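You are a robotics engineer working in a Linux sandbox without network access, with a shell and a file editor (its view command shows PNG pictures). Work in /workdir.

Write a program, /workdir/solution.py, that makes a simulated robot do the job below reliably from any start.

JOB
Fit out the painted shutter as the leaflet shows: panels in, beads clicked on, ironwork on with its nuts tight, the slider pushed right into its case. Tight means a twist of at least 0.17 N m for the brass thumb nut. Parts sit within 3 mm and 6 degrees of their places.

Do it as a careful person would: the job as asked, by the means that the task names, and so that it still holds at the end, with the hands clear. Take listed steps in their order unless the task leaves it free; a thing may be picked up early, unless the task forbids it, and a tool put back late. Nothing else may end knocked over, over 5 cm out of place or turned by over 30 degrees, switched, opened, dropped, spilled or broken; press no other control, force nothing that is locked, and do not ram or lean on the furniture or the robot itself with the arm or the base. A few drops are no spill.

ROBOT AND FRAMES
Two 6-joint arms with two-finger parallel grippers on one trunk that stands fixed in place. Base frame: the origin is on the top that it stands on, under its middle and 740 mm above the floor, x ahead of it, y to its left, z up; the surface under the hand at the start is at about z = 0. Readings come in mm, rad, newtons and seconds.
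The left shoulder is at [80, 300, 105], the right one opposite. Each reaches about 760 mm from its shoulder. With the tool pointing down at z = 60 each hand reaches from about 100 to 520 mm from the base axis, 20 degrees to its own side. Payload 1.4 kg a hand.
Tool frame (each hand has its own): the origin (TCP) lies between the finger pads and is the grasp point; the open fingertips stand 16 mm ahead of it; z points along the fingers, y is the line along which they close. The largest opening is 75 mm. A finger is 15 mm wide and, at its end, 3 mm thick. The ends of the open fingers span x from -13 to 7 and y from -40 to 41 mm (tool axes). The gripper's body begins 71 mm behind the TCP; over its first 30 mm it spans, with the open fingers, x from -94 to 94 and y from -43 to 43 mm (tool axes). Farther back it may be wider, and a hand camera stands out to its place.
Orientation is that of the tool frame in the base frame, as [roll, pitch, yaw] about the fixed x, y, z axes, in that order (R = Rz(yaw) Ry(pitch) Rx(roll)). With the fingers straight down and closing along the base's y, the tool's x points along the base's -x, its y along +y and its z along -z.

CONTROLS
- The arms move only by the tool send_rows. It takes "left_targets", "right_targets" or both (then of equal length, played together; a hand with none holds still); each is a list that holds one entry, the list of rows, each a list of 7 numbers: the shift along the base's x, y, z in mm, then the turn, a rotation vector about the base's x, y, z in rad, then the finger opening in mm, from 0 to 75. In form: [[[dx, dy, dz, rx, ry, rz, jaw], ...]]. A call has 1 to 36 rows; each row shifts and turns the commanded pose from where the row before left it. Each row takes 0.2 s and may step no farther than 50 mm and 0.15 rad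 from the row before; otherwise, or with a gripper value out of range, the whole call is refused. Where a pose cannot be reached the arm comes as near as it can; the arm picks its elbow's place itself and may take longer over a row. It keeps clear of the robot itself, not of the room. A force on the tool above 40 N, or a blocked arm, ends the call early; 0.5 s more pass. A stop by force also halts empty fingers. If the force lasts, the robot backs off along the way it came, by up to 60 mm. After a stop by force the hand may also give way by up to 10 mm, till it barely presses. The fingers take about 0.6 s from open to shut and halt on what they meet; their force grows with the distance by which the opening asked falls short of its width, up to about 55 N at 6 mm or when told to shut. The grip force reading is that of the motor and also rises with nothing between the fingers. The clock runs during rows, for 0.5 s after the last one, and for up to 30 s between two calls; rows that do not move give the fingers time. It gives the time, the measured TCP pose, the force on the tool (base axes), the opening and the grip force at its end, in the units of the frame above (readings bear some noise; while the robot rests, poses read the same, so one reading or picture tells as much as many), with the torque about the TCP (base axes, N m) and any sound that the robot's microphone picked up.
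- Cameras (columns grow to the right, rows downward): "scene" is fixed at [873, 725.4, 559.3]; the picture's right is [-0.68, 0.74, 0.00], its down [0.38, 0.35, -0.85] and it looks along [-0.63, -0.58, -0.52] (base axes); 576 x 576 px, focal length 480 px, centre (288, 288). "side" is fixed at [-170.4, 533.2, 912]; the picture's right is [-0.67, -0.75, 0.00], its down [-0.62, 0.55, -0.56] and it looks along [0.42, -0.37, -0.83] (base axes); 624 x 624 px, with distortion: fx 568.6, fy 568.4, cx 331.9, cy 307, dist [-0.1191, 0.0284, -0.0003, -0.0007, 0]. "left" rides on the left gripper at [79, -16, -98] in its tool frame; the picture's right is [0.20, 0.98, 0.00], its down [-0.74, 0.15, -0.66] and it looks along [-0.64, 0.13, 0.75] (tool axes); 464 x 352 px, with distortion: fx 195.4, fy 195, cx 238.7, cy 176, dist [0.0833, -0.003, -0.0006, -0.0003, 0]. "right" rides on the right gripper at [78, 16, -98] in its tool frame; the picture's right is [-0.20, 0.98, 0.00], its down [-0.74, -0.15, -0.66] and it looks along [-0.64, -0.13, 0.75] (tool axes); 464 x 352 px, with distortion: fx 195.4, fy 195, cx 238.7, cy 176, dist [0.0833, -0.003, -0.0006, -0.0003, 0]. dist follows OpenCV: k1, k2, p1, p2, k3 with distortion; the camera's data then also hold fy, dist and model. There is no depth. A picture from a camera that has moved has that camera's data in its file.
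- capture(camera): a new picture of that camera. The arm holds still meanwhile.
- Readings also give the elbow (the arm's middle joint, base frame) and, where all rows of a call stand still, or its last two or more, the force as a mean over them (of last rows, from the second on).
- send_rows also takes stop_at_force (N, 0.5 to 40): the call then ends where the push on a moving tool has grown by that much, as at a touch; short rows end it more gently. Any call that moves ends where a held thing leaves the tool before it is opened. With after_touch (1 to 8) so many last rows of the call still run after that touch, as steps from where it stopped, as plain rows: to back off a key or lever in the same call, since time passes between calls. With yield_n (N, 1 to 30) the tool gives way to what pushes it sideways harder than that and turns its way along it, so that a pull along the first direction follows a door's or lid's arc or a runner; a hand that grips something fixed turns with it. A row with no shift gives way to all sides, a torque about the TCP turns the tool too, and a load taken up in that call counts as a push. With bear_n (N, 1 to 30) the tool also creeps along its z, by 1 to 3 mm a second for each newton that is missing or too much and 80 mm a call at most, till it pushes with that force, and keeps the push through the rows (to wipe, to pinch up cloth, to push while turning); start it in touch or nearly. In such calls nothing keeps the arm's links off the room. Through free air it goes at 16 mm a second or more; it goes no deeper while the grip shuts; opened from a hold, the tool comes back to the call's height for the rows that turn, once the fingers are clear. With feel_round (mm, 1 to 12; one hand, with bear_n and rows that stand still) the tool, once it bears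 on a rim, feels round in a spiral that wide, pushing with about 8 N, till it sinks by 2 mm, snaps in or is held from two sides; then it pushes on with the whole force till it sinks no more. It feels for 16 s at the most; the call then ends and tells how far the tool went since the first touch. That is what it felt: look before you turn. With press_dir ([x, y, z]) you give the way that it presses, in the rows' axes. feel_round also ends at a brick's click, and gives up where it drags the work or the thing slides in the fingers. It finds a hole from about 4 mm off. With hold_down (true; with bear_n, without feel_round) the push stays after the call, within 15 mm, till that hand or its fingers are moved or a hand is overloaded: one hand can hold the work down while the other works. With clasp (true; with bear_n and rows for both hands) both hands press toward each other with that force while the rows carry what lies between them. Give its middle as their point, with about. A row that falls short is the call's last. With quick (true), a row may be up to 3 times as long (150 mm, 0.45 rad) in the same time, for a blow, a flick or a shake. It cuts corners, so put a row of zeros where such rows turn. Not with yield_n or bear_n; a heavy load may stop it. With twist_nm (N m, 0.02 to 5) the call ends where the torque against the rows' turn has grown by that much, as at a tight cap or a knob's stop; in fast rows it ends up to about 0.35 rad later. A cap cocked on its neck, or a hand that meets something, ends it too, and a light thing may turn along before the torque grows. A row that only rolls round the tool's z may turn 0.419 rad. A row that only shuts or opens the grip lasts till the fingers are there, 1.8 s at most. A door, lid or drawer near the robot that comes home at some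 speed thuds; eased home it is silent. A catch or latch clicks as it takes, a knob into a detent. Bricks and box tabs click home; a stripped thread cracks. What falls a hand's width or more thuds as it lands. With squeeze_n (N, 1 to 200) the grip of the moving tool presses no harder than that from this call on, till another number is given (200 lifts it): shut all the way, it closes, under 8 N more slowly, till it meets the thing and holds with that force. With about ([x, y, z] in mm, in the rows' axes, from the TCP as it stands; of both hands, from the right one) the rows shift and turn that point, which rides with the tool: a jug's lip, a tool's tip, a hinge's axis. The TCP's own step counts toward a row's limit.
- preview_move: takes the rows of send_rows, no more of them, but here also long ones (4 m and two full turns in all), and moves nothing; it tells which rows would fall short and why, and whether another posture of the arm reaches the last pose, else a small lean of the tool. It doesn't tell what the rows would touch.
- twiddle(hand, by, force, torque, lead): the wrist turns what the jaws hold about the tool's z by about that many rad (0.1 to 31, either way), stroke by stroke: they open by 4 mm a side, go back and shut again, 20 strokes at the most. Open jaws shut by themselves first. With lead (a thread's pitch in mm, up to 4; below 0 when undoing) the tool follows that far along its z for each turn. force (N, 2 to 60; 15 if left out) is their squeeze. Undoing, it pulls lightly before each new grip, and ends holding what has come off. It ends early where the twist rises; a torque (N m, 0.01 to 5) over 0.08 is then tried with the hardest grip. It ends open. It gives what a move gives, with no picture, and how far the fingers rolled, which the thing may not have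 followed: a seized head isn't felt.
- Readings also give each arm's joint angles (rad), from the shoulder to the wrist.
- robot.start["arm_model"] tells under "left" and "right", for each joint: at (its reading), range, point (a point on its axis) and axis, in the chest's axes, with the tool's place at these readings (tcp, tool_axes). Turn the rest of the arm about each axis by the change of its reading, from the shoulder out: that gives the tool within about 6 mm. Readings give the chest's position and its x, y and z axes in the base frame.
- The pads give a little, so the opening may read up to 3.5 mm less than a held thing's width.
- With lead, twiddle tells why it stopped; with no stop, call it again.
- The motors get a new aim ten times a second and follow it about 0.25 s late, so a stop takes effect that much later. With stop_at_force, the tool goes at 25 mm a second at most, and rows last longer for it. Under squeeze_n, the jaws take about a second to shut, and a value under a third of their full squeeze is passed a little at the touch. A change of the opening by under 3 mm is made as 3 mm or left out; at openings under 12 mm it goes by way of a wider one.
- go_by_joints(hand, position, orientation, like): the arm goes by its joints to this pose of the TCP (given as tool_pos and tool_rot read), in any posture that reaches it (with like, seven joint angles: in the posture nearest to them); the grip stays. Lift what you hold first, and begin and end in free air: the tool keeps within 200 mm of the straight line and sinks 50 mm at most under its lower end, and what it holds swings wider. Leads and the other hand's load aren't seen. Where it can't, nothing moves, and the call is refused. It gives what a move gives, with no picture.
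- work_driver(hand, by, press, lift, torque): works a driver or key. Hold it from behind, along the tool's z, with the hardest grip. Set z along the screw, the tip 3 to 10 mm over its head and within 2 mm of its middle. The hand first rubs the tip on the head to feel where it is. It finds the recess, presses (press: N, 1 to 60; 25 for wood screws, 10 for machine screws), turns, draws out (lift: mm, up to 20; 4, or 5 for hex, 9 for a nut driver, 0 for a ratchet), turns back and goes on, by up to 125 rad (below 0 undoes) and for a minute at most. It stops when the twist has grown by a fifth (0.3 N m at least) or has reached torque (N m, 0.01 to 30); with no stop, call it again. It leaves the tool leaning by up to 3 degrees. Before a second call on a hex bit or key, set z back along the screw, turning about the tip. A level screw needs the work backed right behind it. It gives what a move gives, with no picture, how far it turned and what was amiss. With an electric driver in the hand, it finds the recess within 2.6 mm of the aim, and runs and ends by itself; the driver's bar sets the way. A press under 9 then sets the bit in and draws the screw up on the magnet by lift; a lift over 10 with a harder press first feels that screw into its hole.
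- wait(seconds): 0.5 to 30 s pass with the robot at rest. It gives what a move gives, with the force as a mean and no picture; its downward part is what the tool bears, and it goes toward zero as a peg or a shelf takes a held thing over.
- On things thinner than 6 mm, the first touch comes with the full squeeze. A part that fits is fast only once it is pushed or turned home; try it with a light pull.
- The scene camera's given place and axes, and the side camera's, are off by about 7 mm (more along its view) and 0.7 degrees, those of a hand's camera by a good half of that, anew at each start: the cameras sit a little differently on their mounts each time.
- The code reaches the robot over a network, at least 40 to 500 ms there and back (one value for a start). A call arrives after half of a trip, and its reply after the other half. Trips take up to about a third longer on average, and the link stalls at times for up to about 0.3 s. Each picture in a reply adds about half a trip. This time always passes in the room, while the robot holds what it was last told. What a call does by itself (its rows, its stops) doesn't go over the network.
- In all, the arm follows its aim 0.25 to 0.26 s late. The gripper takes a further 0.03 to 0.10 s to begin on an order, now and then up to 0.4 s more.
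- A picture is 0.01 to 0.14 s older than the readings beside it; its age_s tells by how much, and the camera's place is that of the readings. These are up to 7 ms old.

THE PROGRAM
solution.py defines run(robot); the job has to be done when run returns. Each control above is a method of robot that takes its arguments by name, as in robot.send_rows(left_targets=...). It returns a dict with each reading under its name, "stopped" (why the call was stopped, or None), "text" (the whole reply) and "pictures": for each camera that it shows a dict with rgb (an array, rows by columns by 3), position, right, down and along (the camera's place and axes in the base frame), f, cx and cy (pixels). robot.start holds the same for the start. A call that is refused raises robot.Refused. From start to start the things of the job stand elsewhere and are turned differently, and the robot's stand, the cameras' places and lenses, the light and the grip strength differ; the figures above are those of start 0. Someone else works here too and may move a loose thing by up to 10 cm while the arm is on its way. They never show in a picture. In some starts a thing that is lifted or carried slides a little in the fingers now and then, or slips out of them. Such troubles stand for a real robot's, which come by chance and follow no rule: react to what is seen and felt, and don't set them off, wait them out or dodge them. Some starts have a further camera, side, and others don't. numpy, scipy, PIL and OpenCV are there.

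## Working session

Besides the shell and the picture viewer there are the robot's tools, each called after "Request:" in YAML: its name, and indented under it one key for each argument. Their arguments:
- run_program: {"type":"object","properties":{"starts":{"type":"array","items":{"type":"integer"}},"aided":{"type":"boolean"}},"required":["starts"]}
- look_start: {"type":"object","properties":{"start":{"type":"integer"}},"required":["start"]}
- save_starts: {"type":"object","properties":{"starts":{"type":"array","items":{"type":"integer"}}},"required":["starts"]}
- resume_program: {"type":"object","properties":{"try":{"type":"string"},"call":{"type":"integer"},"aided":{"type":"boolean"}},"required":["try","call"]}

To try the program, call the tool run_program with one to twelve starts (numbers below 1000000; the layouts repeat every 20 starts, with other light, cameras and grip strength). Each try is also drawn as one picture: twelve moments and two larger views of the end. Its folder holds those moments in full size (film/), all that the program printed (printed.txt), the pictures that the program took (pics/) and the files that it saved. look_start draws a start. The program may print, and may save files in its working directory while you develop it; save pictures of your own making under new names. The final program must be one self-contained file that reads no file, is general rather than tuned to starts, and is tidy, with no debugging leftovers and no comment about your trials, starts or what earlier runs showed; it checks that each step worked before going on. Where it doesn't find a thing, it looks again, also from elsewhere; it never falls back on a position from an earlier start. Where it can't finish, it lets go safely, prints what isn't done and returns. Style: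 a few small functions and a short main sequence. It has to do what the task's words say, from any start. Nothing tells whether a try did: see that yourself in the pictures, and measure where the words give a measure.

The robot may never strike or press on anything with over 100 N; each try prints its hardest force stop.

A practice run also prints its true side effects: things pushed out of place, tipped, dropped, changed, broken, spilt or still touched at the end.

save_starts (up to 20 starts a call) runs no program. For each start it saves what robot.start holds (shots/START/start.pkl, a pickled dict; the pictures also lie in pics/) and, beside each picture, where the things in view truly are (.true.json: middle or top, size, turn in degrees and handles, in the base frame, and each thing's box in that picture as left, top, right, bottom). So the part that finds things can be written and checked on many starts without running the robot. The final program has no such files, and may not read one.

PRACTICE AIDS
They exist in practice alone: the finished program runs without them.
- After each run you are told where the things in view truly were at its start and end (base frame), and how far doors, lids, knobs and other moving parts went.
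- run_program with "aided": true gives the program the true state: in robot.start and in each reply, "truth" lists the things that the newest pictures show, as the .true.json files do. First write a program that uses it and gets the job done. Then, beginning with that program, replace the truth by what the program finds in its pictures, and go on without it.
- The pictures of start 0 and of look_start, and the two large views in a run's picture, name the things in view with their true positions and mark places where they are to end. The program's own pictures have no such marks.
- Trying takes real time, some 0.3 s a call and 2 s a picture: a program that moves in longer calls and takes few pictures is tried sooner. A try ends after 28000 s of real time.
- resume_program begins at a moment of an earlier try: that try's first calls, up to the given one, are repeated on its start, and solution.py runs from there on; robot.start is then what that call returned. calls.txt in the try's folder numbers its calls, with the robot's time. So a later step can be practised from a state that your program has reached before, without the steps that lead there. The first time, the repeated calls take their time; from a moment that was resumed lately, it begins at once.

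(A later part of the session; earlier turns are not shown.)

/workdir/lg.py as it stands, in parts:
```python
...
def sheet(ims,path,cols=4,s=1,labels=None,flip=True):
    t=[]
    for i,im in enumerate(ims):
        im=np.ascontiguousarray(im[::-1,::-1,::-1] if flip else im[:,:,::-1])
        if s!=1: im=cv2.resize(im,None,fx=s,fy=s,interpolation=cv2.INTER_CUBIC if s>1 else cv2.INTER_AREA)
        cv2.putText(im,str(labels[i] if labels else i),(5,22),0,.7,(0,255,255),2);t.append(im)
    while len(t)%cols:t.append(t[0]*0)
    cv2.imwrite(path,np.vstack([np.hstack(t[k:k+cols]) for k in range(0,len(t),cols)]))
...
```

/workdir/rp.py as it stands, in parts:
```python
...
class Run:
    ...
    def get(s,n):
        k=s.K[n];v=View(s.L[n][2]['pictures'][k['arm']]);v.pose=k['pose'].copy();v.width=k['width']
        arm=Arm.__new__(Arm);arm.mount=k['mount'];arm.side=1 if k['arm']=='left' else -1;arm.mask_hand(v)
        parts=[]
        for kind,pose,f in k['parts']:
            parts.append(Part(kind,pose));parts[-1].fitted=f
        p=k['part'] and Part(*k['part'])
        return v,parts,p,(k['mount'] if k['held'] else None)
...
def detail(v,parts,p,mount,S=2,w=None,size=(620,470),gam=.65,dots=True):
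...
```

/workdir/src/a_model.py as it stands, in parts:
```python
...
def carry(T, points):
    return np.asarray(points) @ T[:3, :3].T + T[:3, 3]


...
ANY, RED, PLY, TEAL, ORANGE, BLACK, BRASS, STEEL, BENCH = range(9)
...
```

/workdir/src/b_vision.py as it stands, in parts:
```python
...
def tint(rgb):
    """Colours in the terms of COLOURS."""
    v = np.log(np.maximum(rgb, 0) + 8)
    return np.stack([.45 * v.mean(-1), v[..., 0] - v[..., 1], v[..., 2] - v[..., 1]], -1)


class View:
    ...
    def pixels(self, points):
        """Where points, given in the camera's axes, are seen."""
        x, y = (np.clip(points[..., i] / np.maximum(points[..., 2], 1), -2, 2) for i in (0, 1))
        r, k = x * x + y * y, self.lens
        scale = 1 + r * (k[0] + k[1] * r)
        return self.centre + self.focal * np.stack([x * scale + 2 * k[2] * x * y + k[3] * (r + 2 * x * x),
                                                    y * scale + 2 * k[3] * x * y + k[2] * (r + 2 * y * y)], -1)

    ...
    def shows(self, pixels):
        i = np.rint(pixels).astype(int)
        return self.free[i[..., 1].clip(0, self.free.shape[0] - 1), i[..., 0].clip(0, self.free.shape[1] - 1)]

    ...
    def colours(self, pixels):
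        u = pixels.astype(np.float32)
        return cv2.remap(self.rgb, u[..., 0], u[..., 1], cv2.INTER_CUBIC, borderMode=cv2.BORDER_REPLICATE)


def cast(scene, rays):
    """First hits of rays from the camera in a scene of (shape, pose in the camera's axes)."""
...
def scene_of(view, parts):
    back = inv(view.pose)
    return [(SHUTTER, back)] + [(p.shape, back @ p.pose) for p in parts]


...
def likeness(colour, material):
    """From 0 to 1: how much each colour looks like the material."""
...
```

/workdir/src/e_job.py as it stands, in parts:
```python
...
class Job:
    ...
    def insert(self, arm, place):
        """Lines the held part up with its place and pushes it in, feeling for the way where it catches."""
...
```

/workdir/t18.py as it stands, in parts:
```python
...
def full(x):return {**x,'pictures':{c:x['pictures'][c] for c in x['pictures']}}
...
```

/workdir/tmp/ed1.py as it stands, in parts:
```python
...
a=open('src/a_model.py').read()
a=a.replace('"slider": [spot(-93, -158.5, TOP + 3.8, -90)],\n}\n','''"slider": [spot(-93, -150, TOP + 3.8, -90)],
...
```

View /workdir/v/a.png

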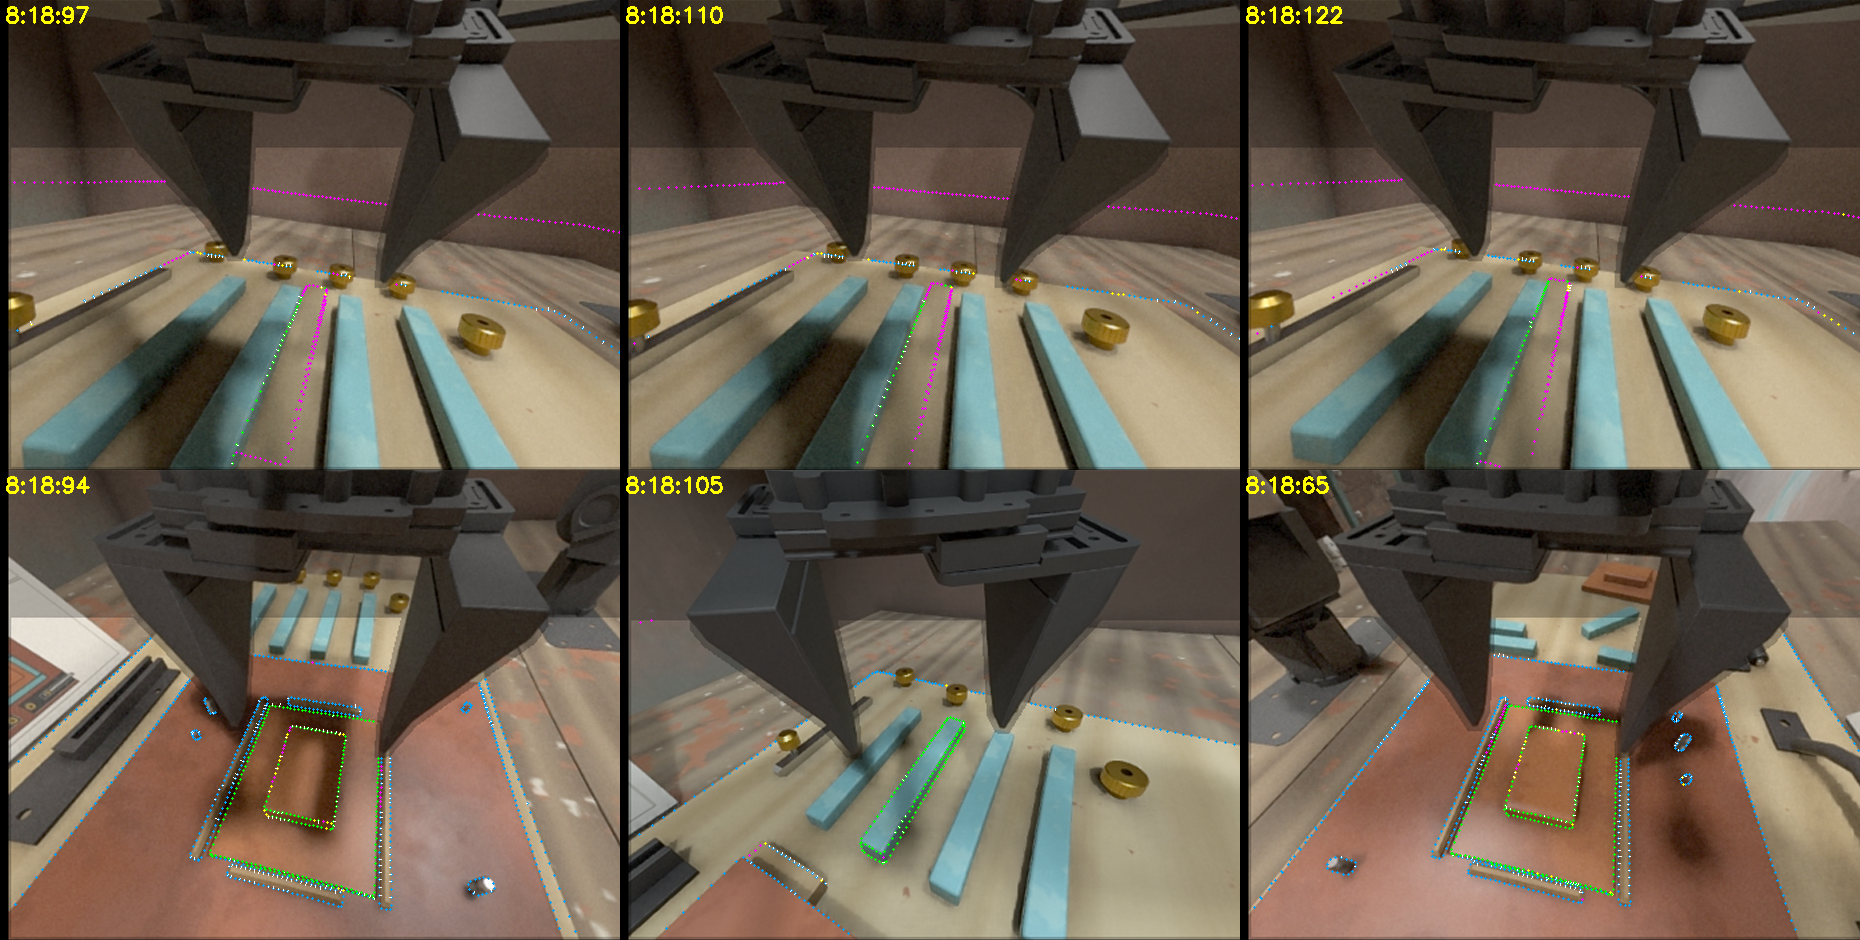

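```bash
cd /workdir && grep -n -A22 "^nut" runs/008_start16/say.txt | sed -e 's/-0\.0\b/0/g; s/\b0\.0\b/0/g; s/  */ /g' | cut -c1-170 | head -48; for s in 0 1 5 10 15; do echo == $s; grep -A14 "^nut" runs/008_start$s/say.txt | grep -E "^nut|at grip|in\?|strokes" | sed -e 's/-0\.0\b/0/g; s/\b0\.0\b/0/g; s/  */ /g' | cut -c1-150 | head -7; done
```

```text
251:nut 799 right tilt 0 cost 3.6 (43.5 -404.7 9.0 0 0 0.4) -> (90.0 -40.0 36.7 0 0 -90.0)
252- confirm 802 0.88 (0.7 -0.4 0 0 0 0.9) 0.00
253- confirm 804 0.80 (-0.8 0.1 -0.1 0 0 0.5) 0.00
254- at grip (0.5 -0.1 -0.1 0 0.1 -0.2) width 22.7 (0.7 0 -0.2 0 0.1 -0.2)
255- track 0.76 (-0.3 0.2 0.1 -0.4 -0.2 0) 0.76 (-1.0 0.2 1.0 -0.3 0.1 0)
256- set down 812 (-0.7 -1.6 -0.2 -0.2 0.1 0) F[ 0.7 -0.9 9.1] w22.7 
257:nut 816 left tilt 0 cost 0.5 (88.4 -39.3 36.7 0 0 -90.0) -> (88.3 125.0 39.7 0 0 -80.0)
258- confirm 819 0.83 (0.4 0.5 0.1 0 0 -0.1) 0.00
259- confirm 821 0.83 (0 0.1 0.1 0 0 0.6) 0.00
260- at grip (0.1 0.7 -0.1 0.2 0 0) width 22.7 (-0.2 -0.2 -2.1 0.2 0.1 -0.2)
261- track 0.75 (-1.3 -0.2 -0.2 0.2 -0.8 0) 0.78 (-0.6 -0.2 -0.8 0.2 -2.2 0)
262- track 0.71 (-1.2 -0.1 -0.2 0.1 -0.7 0) 0.73 (-0.3 -0.2 -1.2 0.2 -2.1 0)
263- track 0.73 (-1.2 -0.2 -0.1 0.2 -0.9 0) 0.78 (-0.6 -0.2 -0.8 0.2 -2.3 0)
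264- hover 833 (0.4 -0.1 12.4 0.2 0 -0.1)
265- in? 836 (1.5 -0.5 7.8 -0.1 -1.0 0.2) F[ 0.5 1.9 11.2] w22.7 
266- in? 837 (1.6 -0.7 8.6 0.2 -1.2 -0.7) F[-1. -0.4 6. ] w22.7 went since the first touch: [-0.2, -0.4, 0]
267- in? 839 (1.4 -1.1 7.8 0.2 -0.9 0.4) F[0.4 1.3 9.7] w22.7 
268- track 0.70 (-1.2 -0.2 -0.1 0.2 -0.9 0) 0.75 (-0.7 -0.2 -0.5 0.2 -2.3 0)
269- track 0.70 (-1.2 -0.2 -0.2 0.2 -0.7 0) 0.77 (-0.3 -0.2 -1.3 0.2 -1.7 0)
270- track 0.73 (-1.2 -0.2 -0.1 0.1 -0.8 0) 0.77 (-0.8 -0.2 0 0.2 -3.8 0)
271- hover 849 (0.2 0 12.8 0 0 -0.1)
272- in? 852 (1.1 -1.3 7.6 0.1 -0.8 -0.1) F[-0.5 1. 6.6] w22.7 
273- in? 853 (1.2 -1.4 8.0 0.6 -1.3 -0.4) F[0.9 0.9 9.5] w22.7 went since the first touch: [-0.1, -0.3, 0]
274- in? 855 (1.0 -1.0 7.0 0 -0.6 0.3) F[-2. 1.1 10.5] w22.7 
275- stroke 35 2 
276- stop 1 [0, 0.02, 0] F[-0.1 -0.4 -0.2] w0.0 row 10: the held thing left the tool 
277- stop 2 [0, -0.04, 0.04] F[ 0.9 -2. 0.7] w0.0 
278- stop 3 [0.02, -0.01, 0.04] F[ 0.6 -1.2 4.4] w0.0 strokes 3 False 
279- TROUBLE 868 it does not sit fast in its place F[-0.7 0.5 0.1] w75.1 
== 0
nut 480 right tilt 0 cost 3.5 (-113.7 -372.3 9.0 0 0 0.3) -> (-185.0 -240.0 0 0 0 45.0)
 at grip (-0.2 -0.2 0.5 0.2 -0.3 -0.3) width 22.9 (-0.3 -0.5 0.3 0.1 -0.1 -0.2)
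nut 500 left tilt 0 cost 0.4 (-184.5 -240.7 0 0 0 44.9) -> (88.3 125.0 39.7 0 0 120.0)
 at grip (1.0 -0.3 -0.9 0 0.1 0.2) width 22.6 (1.1 -0.4 -0.8 0.1 0.1 0.2)
 in? 524 (-0.5 0.4 6.5 -0.1 0.7 0) F[0.2 0.6 9.5] w22.6 
 stop 13 [-0.03, 0.01, -0.02] F[-0.2 -0.2 0.5] w0.0 row 10: the held thing left the tool strokes 13 False 
nut 564 left tilt 2 cost 0.4 (88.7 125.3 40.8 -0.5 -1.6 -20.7) -> (88.3 125.0 39.7 0 0 0)
== 1
nut 553 right tilt 0 cost 3.5 (-94.5 -362.2 9.0 0 0 -0.2) -> (-185.0 -160.0 0 0 0 0)
 at grip (0.6 0.1 -0.2 -0.1 0.1 -0.1) width 22.6 (1.0 -0.2 0 0.1 0.1 0.1)
nut 570 left tilt 0 cost 0.4 (-185.6 -160.1 0 0 0 -0.1) -> (88.3 125.0 39.7 0 0 60.0)
 at grip (0.3 -1.6 -0.9 0.2 0 0.2) width 22.7 (-0.1 -1.6 -0.7 0.2 -0.2 0.4)
nut 591 left tilt 1 cost 0.4 (-182.9 -161.3 -0.1 -0.4 -1.0 0.3) -> (88.3 125.0 39.7 0 0 60.0)
 at grip (0.6 0.4 -0.7 0.2 0 -0.1) width 22.6 (0.5 0.6 -0.3 0.2 0.1 -0.1)
nut 610 left tilt 2 cost 0.7 (-91.1 -102.6 54.9 -1.7 -1.0 19.9) -> (88.3 125.0 39.7 0 0 60.0)
== 5
nut 507 right tilt 0 cost 0.4 (-78.8 -377.1 9.0 0 0 0.1) -> (88.3 125.0 39.7 0 0 100.0)
 at grip (-0.1 -0.5 -0.2 -0.2 -0.2 0) width 22.8 (0.1 -0.1 -0.4 0 -0.1 0)
 in? 531 (-1.1 0 5.8 0 0.1 -0.1) F[0. 2. 9.4] w22.8 
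 stop 17 [-0.01, 0.01, -0.03] F[ 0.4 0.2 -0.2] w0.0 row 13: the held thing left the tool strokes 17 False 
nut 580 right tilt 1 cost 0.4 (87.7 125.7 40.8 0.5 0.9 -100.8) -> (88.3 125.0 39.7 0 0 80.0)
 at grip (1.0 0.2 -0.2 0 0 0) width 22.4 (0.9 -0.3 -0.3 0.2 0 -0.2)
 in? 610 (-1.8 0.4 13.2 -0.7 0 -0.4) F[-2.2 -1.7 -5.2] w22.0 
== 10
nut 537 right tilt 0 cost 3.6 (88.0 -418.2 9.0 0 0 -0.2) -> (-90.0 80.0 36.7 0 0 45.0)
 at grip (0.4 -0.5 0.1 0.3 -0.1 0) width 22.3 (0.7 -0.3 0.7 0.2 0 0)
nut 554 right tilt 2 cost 3.6 (116.9 -323.4 8.5 1.5 -0.9 21.6) -> (-90.0 80.0 36.7 0 0 45.0)
 at grip (-0.2 0.2 0.7 0 0.1 0.2) width 22.9 (-0.2 0.1 0.8 0.1 0.1 0.2)
nut 577 left tilt 0 cost 0.9 (-75.4 86.2 36.7 0 0 46.3) -> (88.3 125.0 39.7 0 0 120.0)
nut 587 right tilt 0 cost 3.6 (31.5 -419.2 9.0 0 0 0.7) -> (-90.0 80.0 36.7 0 0 45.0)
 at grip (0.1 -0.6 0.5 0 0.1 0.1) width 22.5 (0.1 -0.7 0.5 0 0.1 0.1)
== 15
nut 544 right tilt 0 cost 3.4 (-103.6 -367.6 9.0 0 0 -0.1) -> (-90.0 -240.0 9.0 0 0 0)
 at grip (-0.5 0.3 0.9 -0.3 0 -0.2) width 22.7 (-0.4 0.4 0.8 -0.3 0 -0.2)
nut 562 left tilt 0 cost 0.4 (-90.5 -241.6 9.0 0 0 0.2) -> (88.3 125.0 39.7 0 0 80.0)
 at grip (0.9 0.7 0.3 0 0 0) width 22.4 (0.3 0 0.3 0.1 0 -0.2)
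```

```bash
cd /workdir && python rp.py 8 19 | cut -c1-900 | tr ' ' '\n' | grep -E "^2[0-9][0-9]:" | head -14 | tr '\n' ' '; python rp.py 8 2 | tr ' ' '\n' | grep -E "^3[0-4][0-9]:" | tr '\n' ' '; python - <<'E'
import sys;sys.path.insert(0,'/workdir')
from rp import *
ims=[];labels=[]
for st,ns in ((19,(213,215,217,221)),(2,(317,319,321,324))):
    r=Run(8,st);K=sorted(r.K)
    for n in ns:
        n=min(K,key=lambda k:abs(k-n));ims.append(detail(*r.get(n),w=150,dots=False,size=(460,360),gam=1));labels.append(f'{st}:{n}')
lg.sheet(ims,'v/a.png',cols=4,labels=labels)
E
```

```text
210:lo0.71 213:sh0.82 215:sh0.82 217:sh0.82 219:sh0.77 221:sh0.75 232:sh0.81 234:sh0.81 236:sh0.81 238:sh0.67 240:sh0.65 251:sh0.84 253:sh0.84 255:sh0.84 305:sh0.70 317:sh0.75 319:sh0.75 321:sh0.75 323:sh0.59 325:sh0.48 333:shH0.60 344:sh0.76 346:sh0.76 348:sh0.76 
```

View /workdir/v/a.png

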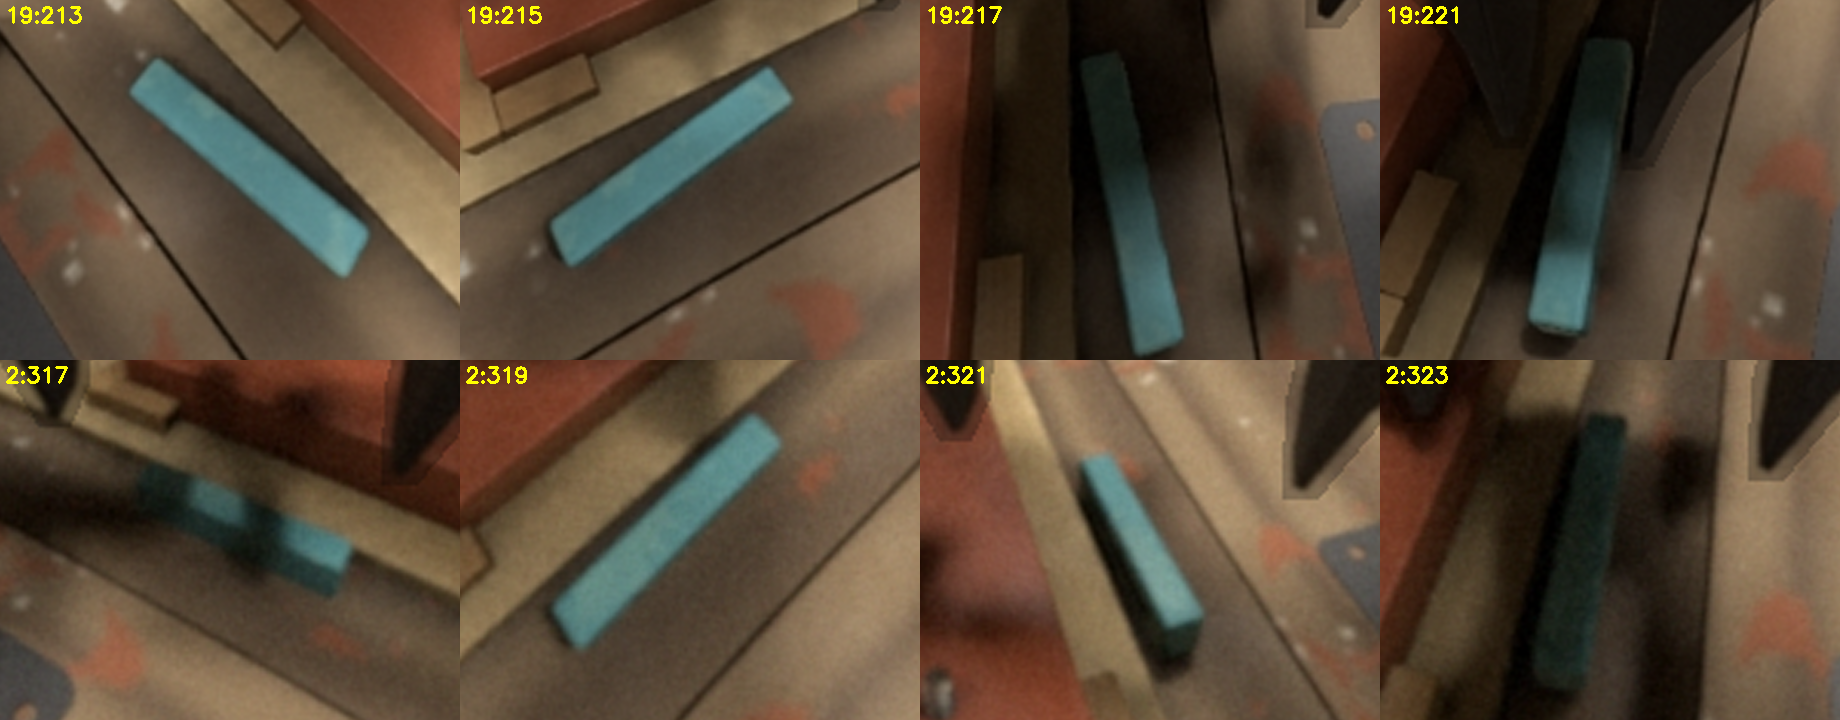

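```bash
cd /workdir && cat > t22.py <<'E'
import sys;sys.path.insert(0,'/workdir')
from rp import *
np.set_printoptions(precision=2,suppress=True,linewidth=200)
def mats(v,parts):
    h,w=v.free.shape;u=np.stack(np.meshgrid(np.arange(8,w,8.),np.arange(8,h,8.)),-1).reshape(-1,1,2)
    K=np.array([[v.focal[0],0,v.centre[0]],[0,v.focal[1],v.centre[1]],[0,0,1]]);rays=np.c_[cv2.undistortPoints(u,K,v.lens)[:,0],np.ones(len(u))]
    t,m,n=cast(scene_of(v,parts),rays);u=u[:,0];ok=v.shows(u)&(t<500)
    return m[ok],tint(v.rgb[u[ok,1].astype(int),u[ok,0].astype(int)])
for st in (0,1,2,3,5,10,15,16,17,18,19):
    r=Run(8,st)
    for arm in('left','right'):
        ns=[n for n,k in r.K.items() if k['arm']==arm and n>33][:150:5];M=[];C=[]
        for n in ns:
            v,parts,p,mount=r.get(n);m,c=mats(v,parts+([p] if p and mount is None else []));M.append(m);C.append(c)
        if not M:continue
        M=np.concatenate(M);C=np.concatenate(C)
        print(st,arm[0],*[(np.median(C[M==k],0) if (M==k).sum()>20 else '-') for k in(PLY,RED,TEAL,BLACK,BRASS)])
E
python t22.py
```

```text
0 l [ 2.13  0.16 -0.32] [ 1.96  0.5  -0.24] [ 2.12 -0.34  0.  ] [ 1.67  0.07 -0.06] [ 1.65  0.31 -0.99]
0 r [ 2.11  0.19 -0.33] [ 1.98  0.58 -0.3 ] [ 2.08 -0.28 -0.03] [ 1.7   0.11 -0.08] [ 1.7   0.35 -1.15]
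1 l [ 2.18  0.15 -0.33] [ 1.97  0.54 -0.3 ] [ 2.16 -0.37  0.  ] [ 1.79  0.06 -0.05] [ 1.78  0.29 -1.02]
1 r [ 2.2   0.12 -0.31] [ 1.99  0.5  -0.26] [ 2.12 -0.36  0.  ] [ 1.68  0.04 -0.05] [ 1.75  0.3  -1.06]
2 l [ 2.19  0.17 -0.35] [ 1.95  0.57 -0.33] [ 2.14 -0.34 -0.03] [ 1.75  0.11 -0.11] -
2 r [ 2.13  0.16 -0.32] [ 2.01  0.54 -0.29] [ 2.12 -0.33 -0.02] [ 1.77  0.06 -0.06] -
3 l [ 2.2   0.04 -0.25] [ 1.9   0.46 -0.25] [ 2.16 -0.48  0.07] [ 1.75 -0.04  0.  ] -
3 r [ 2.22  0.19 -0.33] [ 1.94  0.58 -0.31] [ 2.15 -0.29 -0.03] [ 1.72  0.15 -0.11] [ 1.79  0.35 -1.05]
5 l [ 2.19  0.13 -0.31] [ 1.94  0.5  -0.27] [ 2.32 -0.37 -0.01] [ 1.86  0.06 -0.07] -
5 r [ 2.27  0.12 -0.32] [ 2.08  0.49 -0.27] [ 2.25 -0.36 -0.01] [ 1.85  0.04 -0.06] [ 1.78  0.3  -1.08]Traceback (most recent call last):
  File "/workdir/t22.py", line 10, in <module>
    r=Run(8,st)
  File "/workdir/rp.py", line 4, in __init__
    s.d=lg.rundir(run,st);s.L=lg.log(run,st);s.K={k['n']:k for k in pickle.load(open(s.d+'/looks.pkl','rb'))}
                                                                                ~~~~^^^^^^^^^^^^^^^^^^^^^^^
FileNotFoundError: [Errno 2] No such file or directory: '/workdir/runs/008_start10/looks.pkl'
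```

```bash
cd /workdir && ls runs/008_start*/looks.pkl; sed -i 's/for st in (0,1,2,3,5,10,15,16,17,18,19)/for st in (15,16,17,18,19)/; s/    r=Run(8,st)/    if not os.path.exists(f"runs\/008_start{st}\/looks.pkl"):continue\n    r=Run(8,st)/; s/^from rp import \*/from rp import *\nimport os/' t22.py; python t22.py; grep -n -A6 "^hinge" runs/008_start17/say.txt | cut -c1-150 | head -14
```

```text
runs/008_start0/looks.pkl
runs/008_start1/looks.pkl
runs/008_start15/looks.pkl
runs/008_start16/looks.pkl
runs/008_start17/looks.pkl
runs/008_start18/looks.pkl
runs/008_start19/looks.pkl
runs/008_start2/looks.pkl
runs/008_start3/looks.pkl
runs/008_start5/looks.pkl
15 l [ 2.35  0.21 -0.4 ] [ 2.09  0.59 -0.35] [ 2.28 -0.3  -0.07] [ 1.86  0.14 -0.13] [ 1.88  0.42 -1.04]
15 r [ 2.16  0.14 -0.33] [ 1.93  0.52 -0.3 ] [ 2.12 -0.33 -0.03] [ 1.68  0.06 -0.08] [ 1.75  0.32 -1.19]
16 l [ 2.14  0.13 -0.32] [ 2.01  0.53 -0.3 ] [ 2.18 -0.4   0.01] [ 1.66  0.05 -0.06] [ 1.67  0.32 -1.1 ]
16 r [ 2.2   0.16 -0.35] [ 2.06  0.54 -0.31] [ 2.13 -0.32 -0.05] [ 1.78  0.07 -0.09] [ 1.89  0.27 -1.07]
17 l [ 2.15  0.11 -0.31] [ 1.93  0.51 -0.28] [ 2.15 -0.41  0.02] [ 1.63  0.05 -0.06] -
17 r [ 2.25  0.13 -0.34] [ 2.05  0.52 -0.31] [ 2.23 -0.38 -0.01] [ 1.76  0.08 -0.1 ] [ 1.86  0.36 -1.22]
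18 l [ 2.14  0.15 -0.32] [ 1.93  0.52 -0.27] [ 2.11 -0.26 -0.05] [ 1.67  0.08 -0.06] [ 2.06  0.17 -0.33]
18 r [ 2.18  0.08 -0.27] [ 2.02  0.49 -0.28] [ 2.18 -0.43  0.04] [1.67 0.   0.  ] [ 1.8   0.25 -1.03]
19 l [ 2.13  0.17 -0.32] [ 1.95  0.6  -0.33] [ 2.18 -0.37  0.  ] [ 1.75  0.09 -0.06] -
19 r [ 2.12  0.15 -0.32] [ 1.97  0.54 -0.29] [ 2.06 -0.32 -0.03] [ 1.68  0.08 -0.09] -
120:hinge 360 right tilt 30 cost 1.0 (154.9 320.9 8.9 0.0 0.0 68.4) -> (103.1 -125.0 36.7 0.0 0.0 -90.0)
121-  confirm 364 0.45 (-0.5 -0.6 -0.2 0.1 -0.2 0.1) 0.50
122-  TROUBLE 364 it lies otherwise than it seemed F[-1.7 -1.6 -0.5] w74.8 
123-  locate 372 hinge 3 0.55 0.56 (156.1 320.6 7.3 0.2 -1.0 68.2)
124:hinge 372 right tilt 31 cost 1.0 (156.1 320.6 7.3 0.2 -1.0 68.2) -> (103.1 -125.0 36.7 0.0 0.0 -90.0)
125-  confirm 375 0.42 (0.8 0.3 0.1 0.1 -0.1 0.2) 0.00
126-  confirm 377 0.14 (-0.2 -0.0 0.6 -0.1 0.0 -0.2) 0.00
127-  TROUBLE 377 it lies otherwise than it seemed F[-0.7 -0.6 -0.1] w26.5 
128-  locate 385 hinge 3 0.62 0.60 (156.4 320.3 7.3 0.6 -1.1 67.8)
129:hinge 385 right tilt 31 cost 1.0 (156.4 320.3 7.3 0.6 -1.1 67.8) -> (103.1 -125.0 36.7 0.0 0.0 -90.0)
130-  confirm 388 0.52 (0.8 0.2 0.1 0.0 -0.0 0.5) 0.00
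131-  confirm 390 0.13 (0.2 0.8 0.5 -0.1 0.1 -0.1) 0.00
132-  TROUBLE 390 it lies otherwise than it seemed F[ 0.  -0.4  1. ] w26.9 
133-  locate 398 hinge 3 0.61 0.60 (156.5 320.5 7.2 0.2 -0.8 67.8)
```

```bash
cd /workdir && cat > t23.py <<'E'
import sys;sys.path.insert(0,'/workdir')
from rp import *
import os
np.set_printoptions(precision=2,suppress=True,linewidth=200)
rows=[]
for st in (0,1,2,3,5,15,16,17,19):
    r=Run(8,st)
    for n,k in r.K.items():
        if k['part'] and not k['held'] and k['part'][0] in('hinge','case','handle'):
            v,parts,p,_=r.get(n);mix=np.random.default_rng(0)
            pts=np.vstack([mix.dirichlet(np.full(len(c),1.5/len(c)),60)@c for c,m in p.shape.solids]);u=v.pixels(carry(inv(v.pose)@p.pose,pts));s=v.shows(u)
            if s.sum()<20:continue
            c=tint(v.colours(u[None])[0])[s];rows.append((likeness(c,BLACK).mean(),st,n,p.kind,p.score,np.percentile(c,[20,50,80],axis=0).T.ravel()))
rows.sort(key=lambda r:r[0]);print(len(rows))
for r in rows[:22]:print('%.2f %d %d %s %.2f'%r[:5],r[5])
E
python t23.py
```

```text
291
0.18 17 639 hinge 0.11 [ 1.32  1.45  1.7   0.13  0.17  0.27 -0.3  -0.26 -0.19]
0.19 17 652 hinge 0.12 [ 1.32  1.42  1.68  0.13  0.19  0.26 -0.3  -0.26 -0.19]
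0.19 17 509 hinge 0.11 [ 1.29  1.41  1.66  0.13  0.2   0.28 -0.3  -0.25 -0.16]
0.19 17 403 hinge 0.12 [ 1.33  1.45  1.7   0.13  0.2   0.25 -0.31 -0.25 -0.17]
0.19 17 390 hinge 0.13 [ 1.34  1.43  1.69  0.12  0.19  0.26 -0.31 -0.26 -0.18]
0.19 17 574 hinge 0.13 [ 1.3   1.42  1.66  0.13  0.19  0.26 -0.31 -0.25 -0.17]
0.20 17 430 hinge 0.09 [ 1.27  1.4   1.64  0.12  0.19  0.27 -0.3  -0.24 -0.18]
0.20 17 522 hinge 0.13 [ 1.28  1.41  1.67  0.13  0.19  0.27 -0.31 -0.25 -0.16]
0.20 17 483 hinge 0.14 [ 1.3   1.41  1.65  0.13  0.19  0.26 -0.31 -0.25 -0.17]
0.20 17 665 hinge 0.13 [ 1.29  1.4   1.66  0.13  0.19  0.28 -0.31 -0.25 -0.16]
0.20 17 417 hinge 0.09 [ 1.3   1.42  1.66  0.13  0.2   0.27 -0.32 -0.25 -0.18]
0.20 17 443 hinge 0.08 [ 1.24  1.37  1.63  0.13  0.19  0.28 -0.31 -0.25 -0.18]
0.20 17 613 hinge 0.14 [ 1.3   1.42  1.68  0.13  0.19  0.26 -0.3  -0.25 -0.17]
0.21 17 377 hinge 0.14 [ 1.28  1.4   1.67  0.13  0.19  0.27 -0.33 -0.25 -0.18]
0.21 17 548 hinge 0.14 [ 1.31  1.42  1.67  0.12  0.19  0.26 -0.32 -0.25 -0.17]
0.21 17 496 hinge 0.15 [ 1.28  1.4   1.66  0.13  0.2   0.27 -0.3  -0.25 -0.15]
0.22 17 535 hinge 0.16 [ 1.25  1.36  1.61  0.13  0.19  0.26 -0.3  -0.23 -0.17]
0.22 17 626 hinge 0.16 [ 1.28  1.4   1.65  0.13  0.18  0.25 -0.31 -0.25 -0.17]
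0.22 17 457 hinge 0.10 [ 1.23  1.36  1.63  0.13  0.18  0.27 -0.31 -0.25 -0.18]
0.23 17 470 hinge 0.18 [ 1.3   1.41  1.67  0.12  0.19  0.25 -0.31 -0.25 -0.14]
0.23 17 587 hinge 0.18 [ 1.3   1.44  1.68  0.12  0.18  0.27 -0.31 -0.24 -0.15]
0.24 17 600 hinge 0.18 [ 1.25  1.37  1.64  0.13  0.19  0.28 -0.31 -0.25 -0.15]
```

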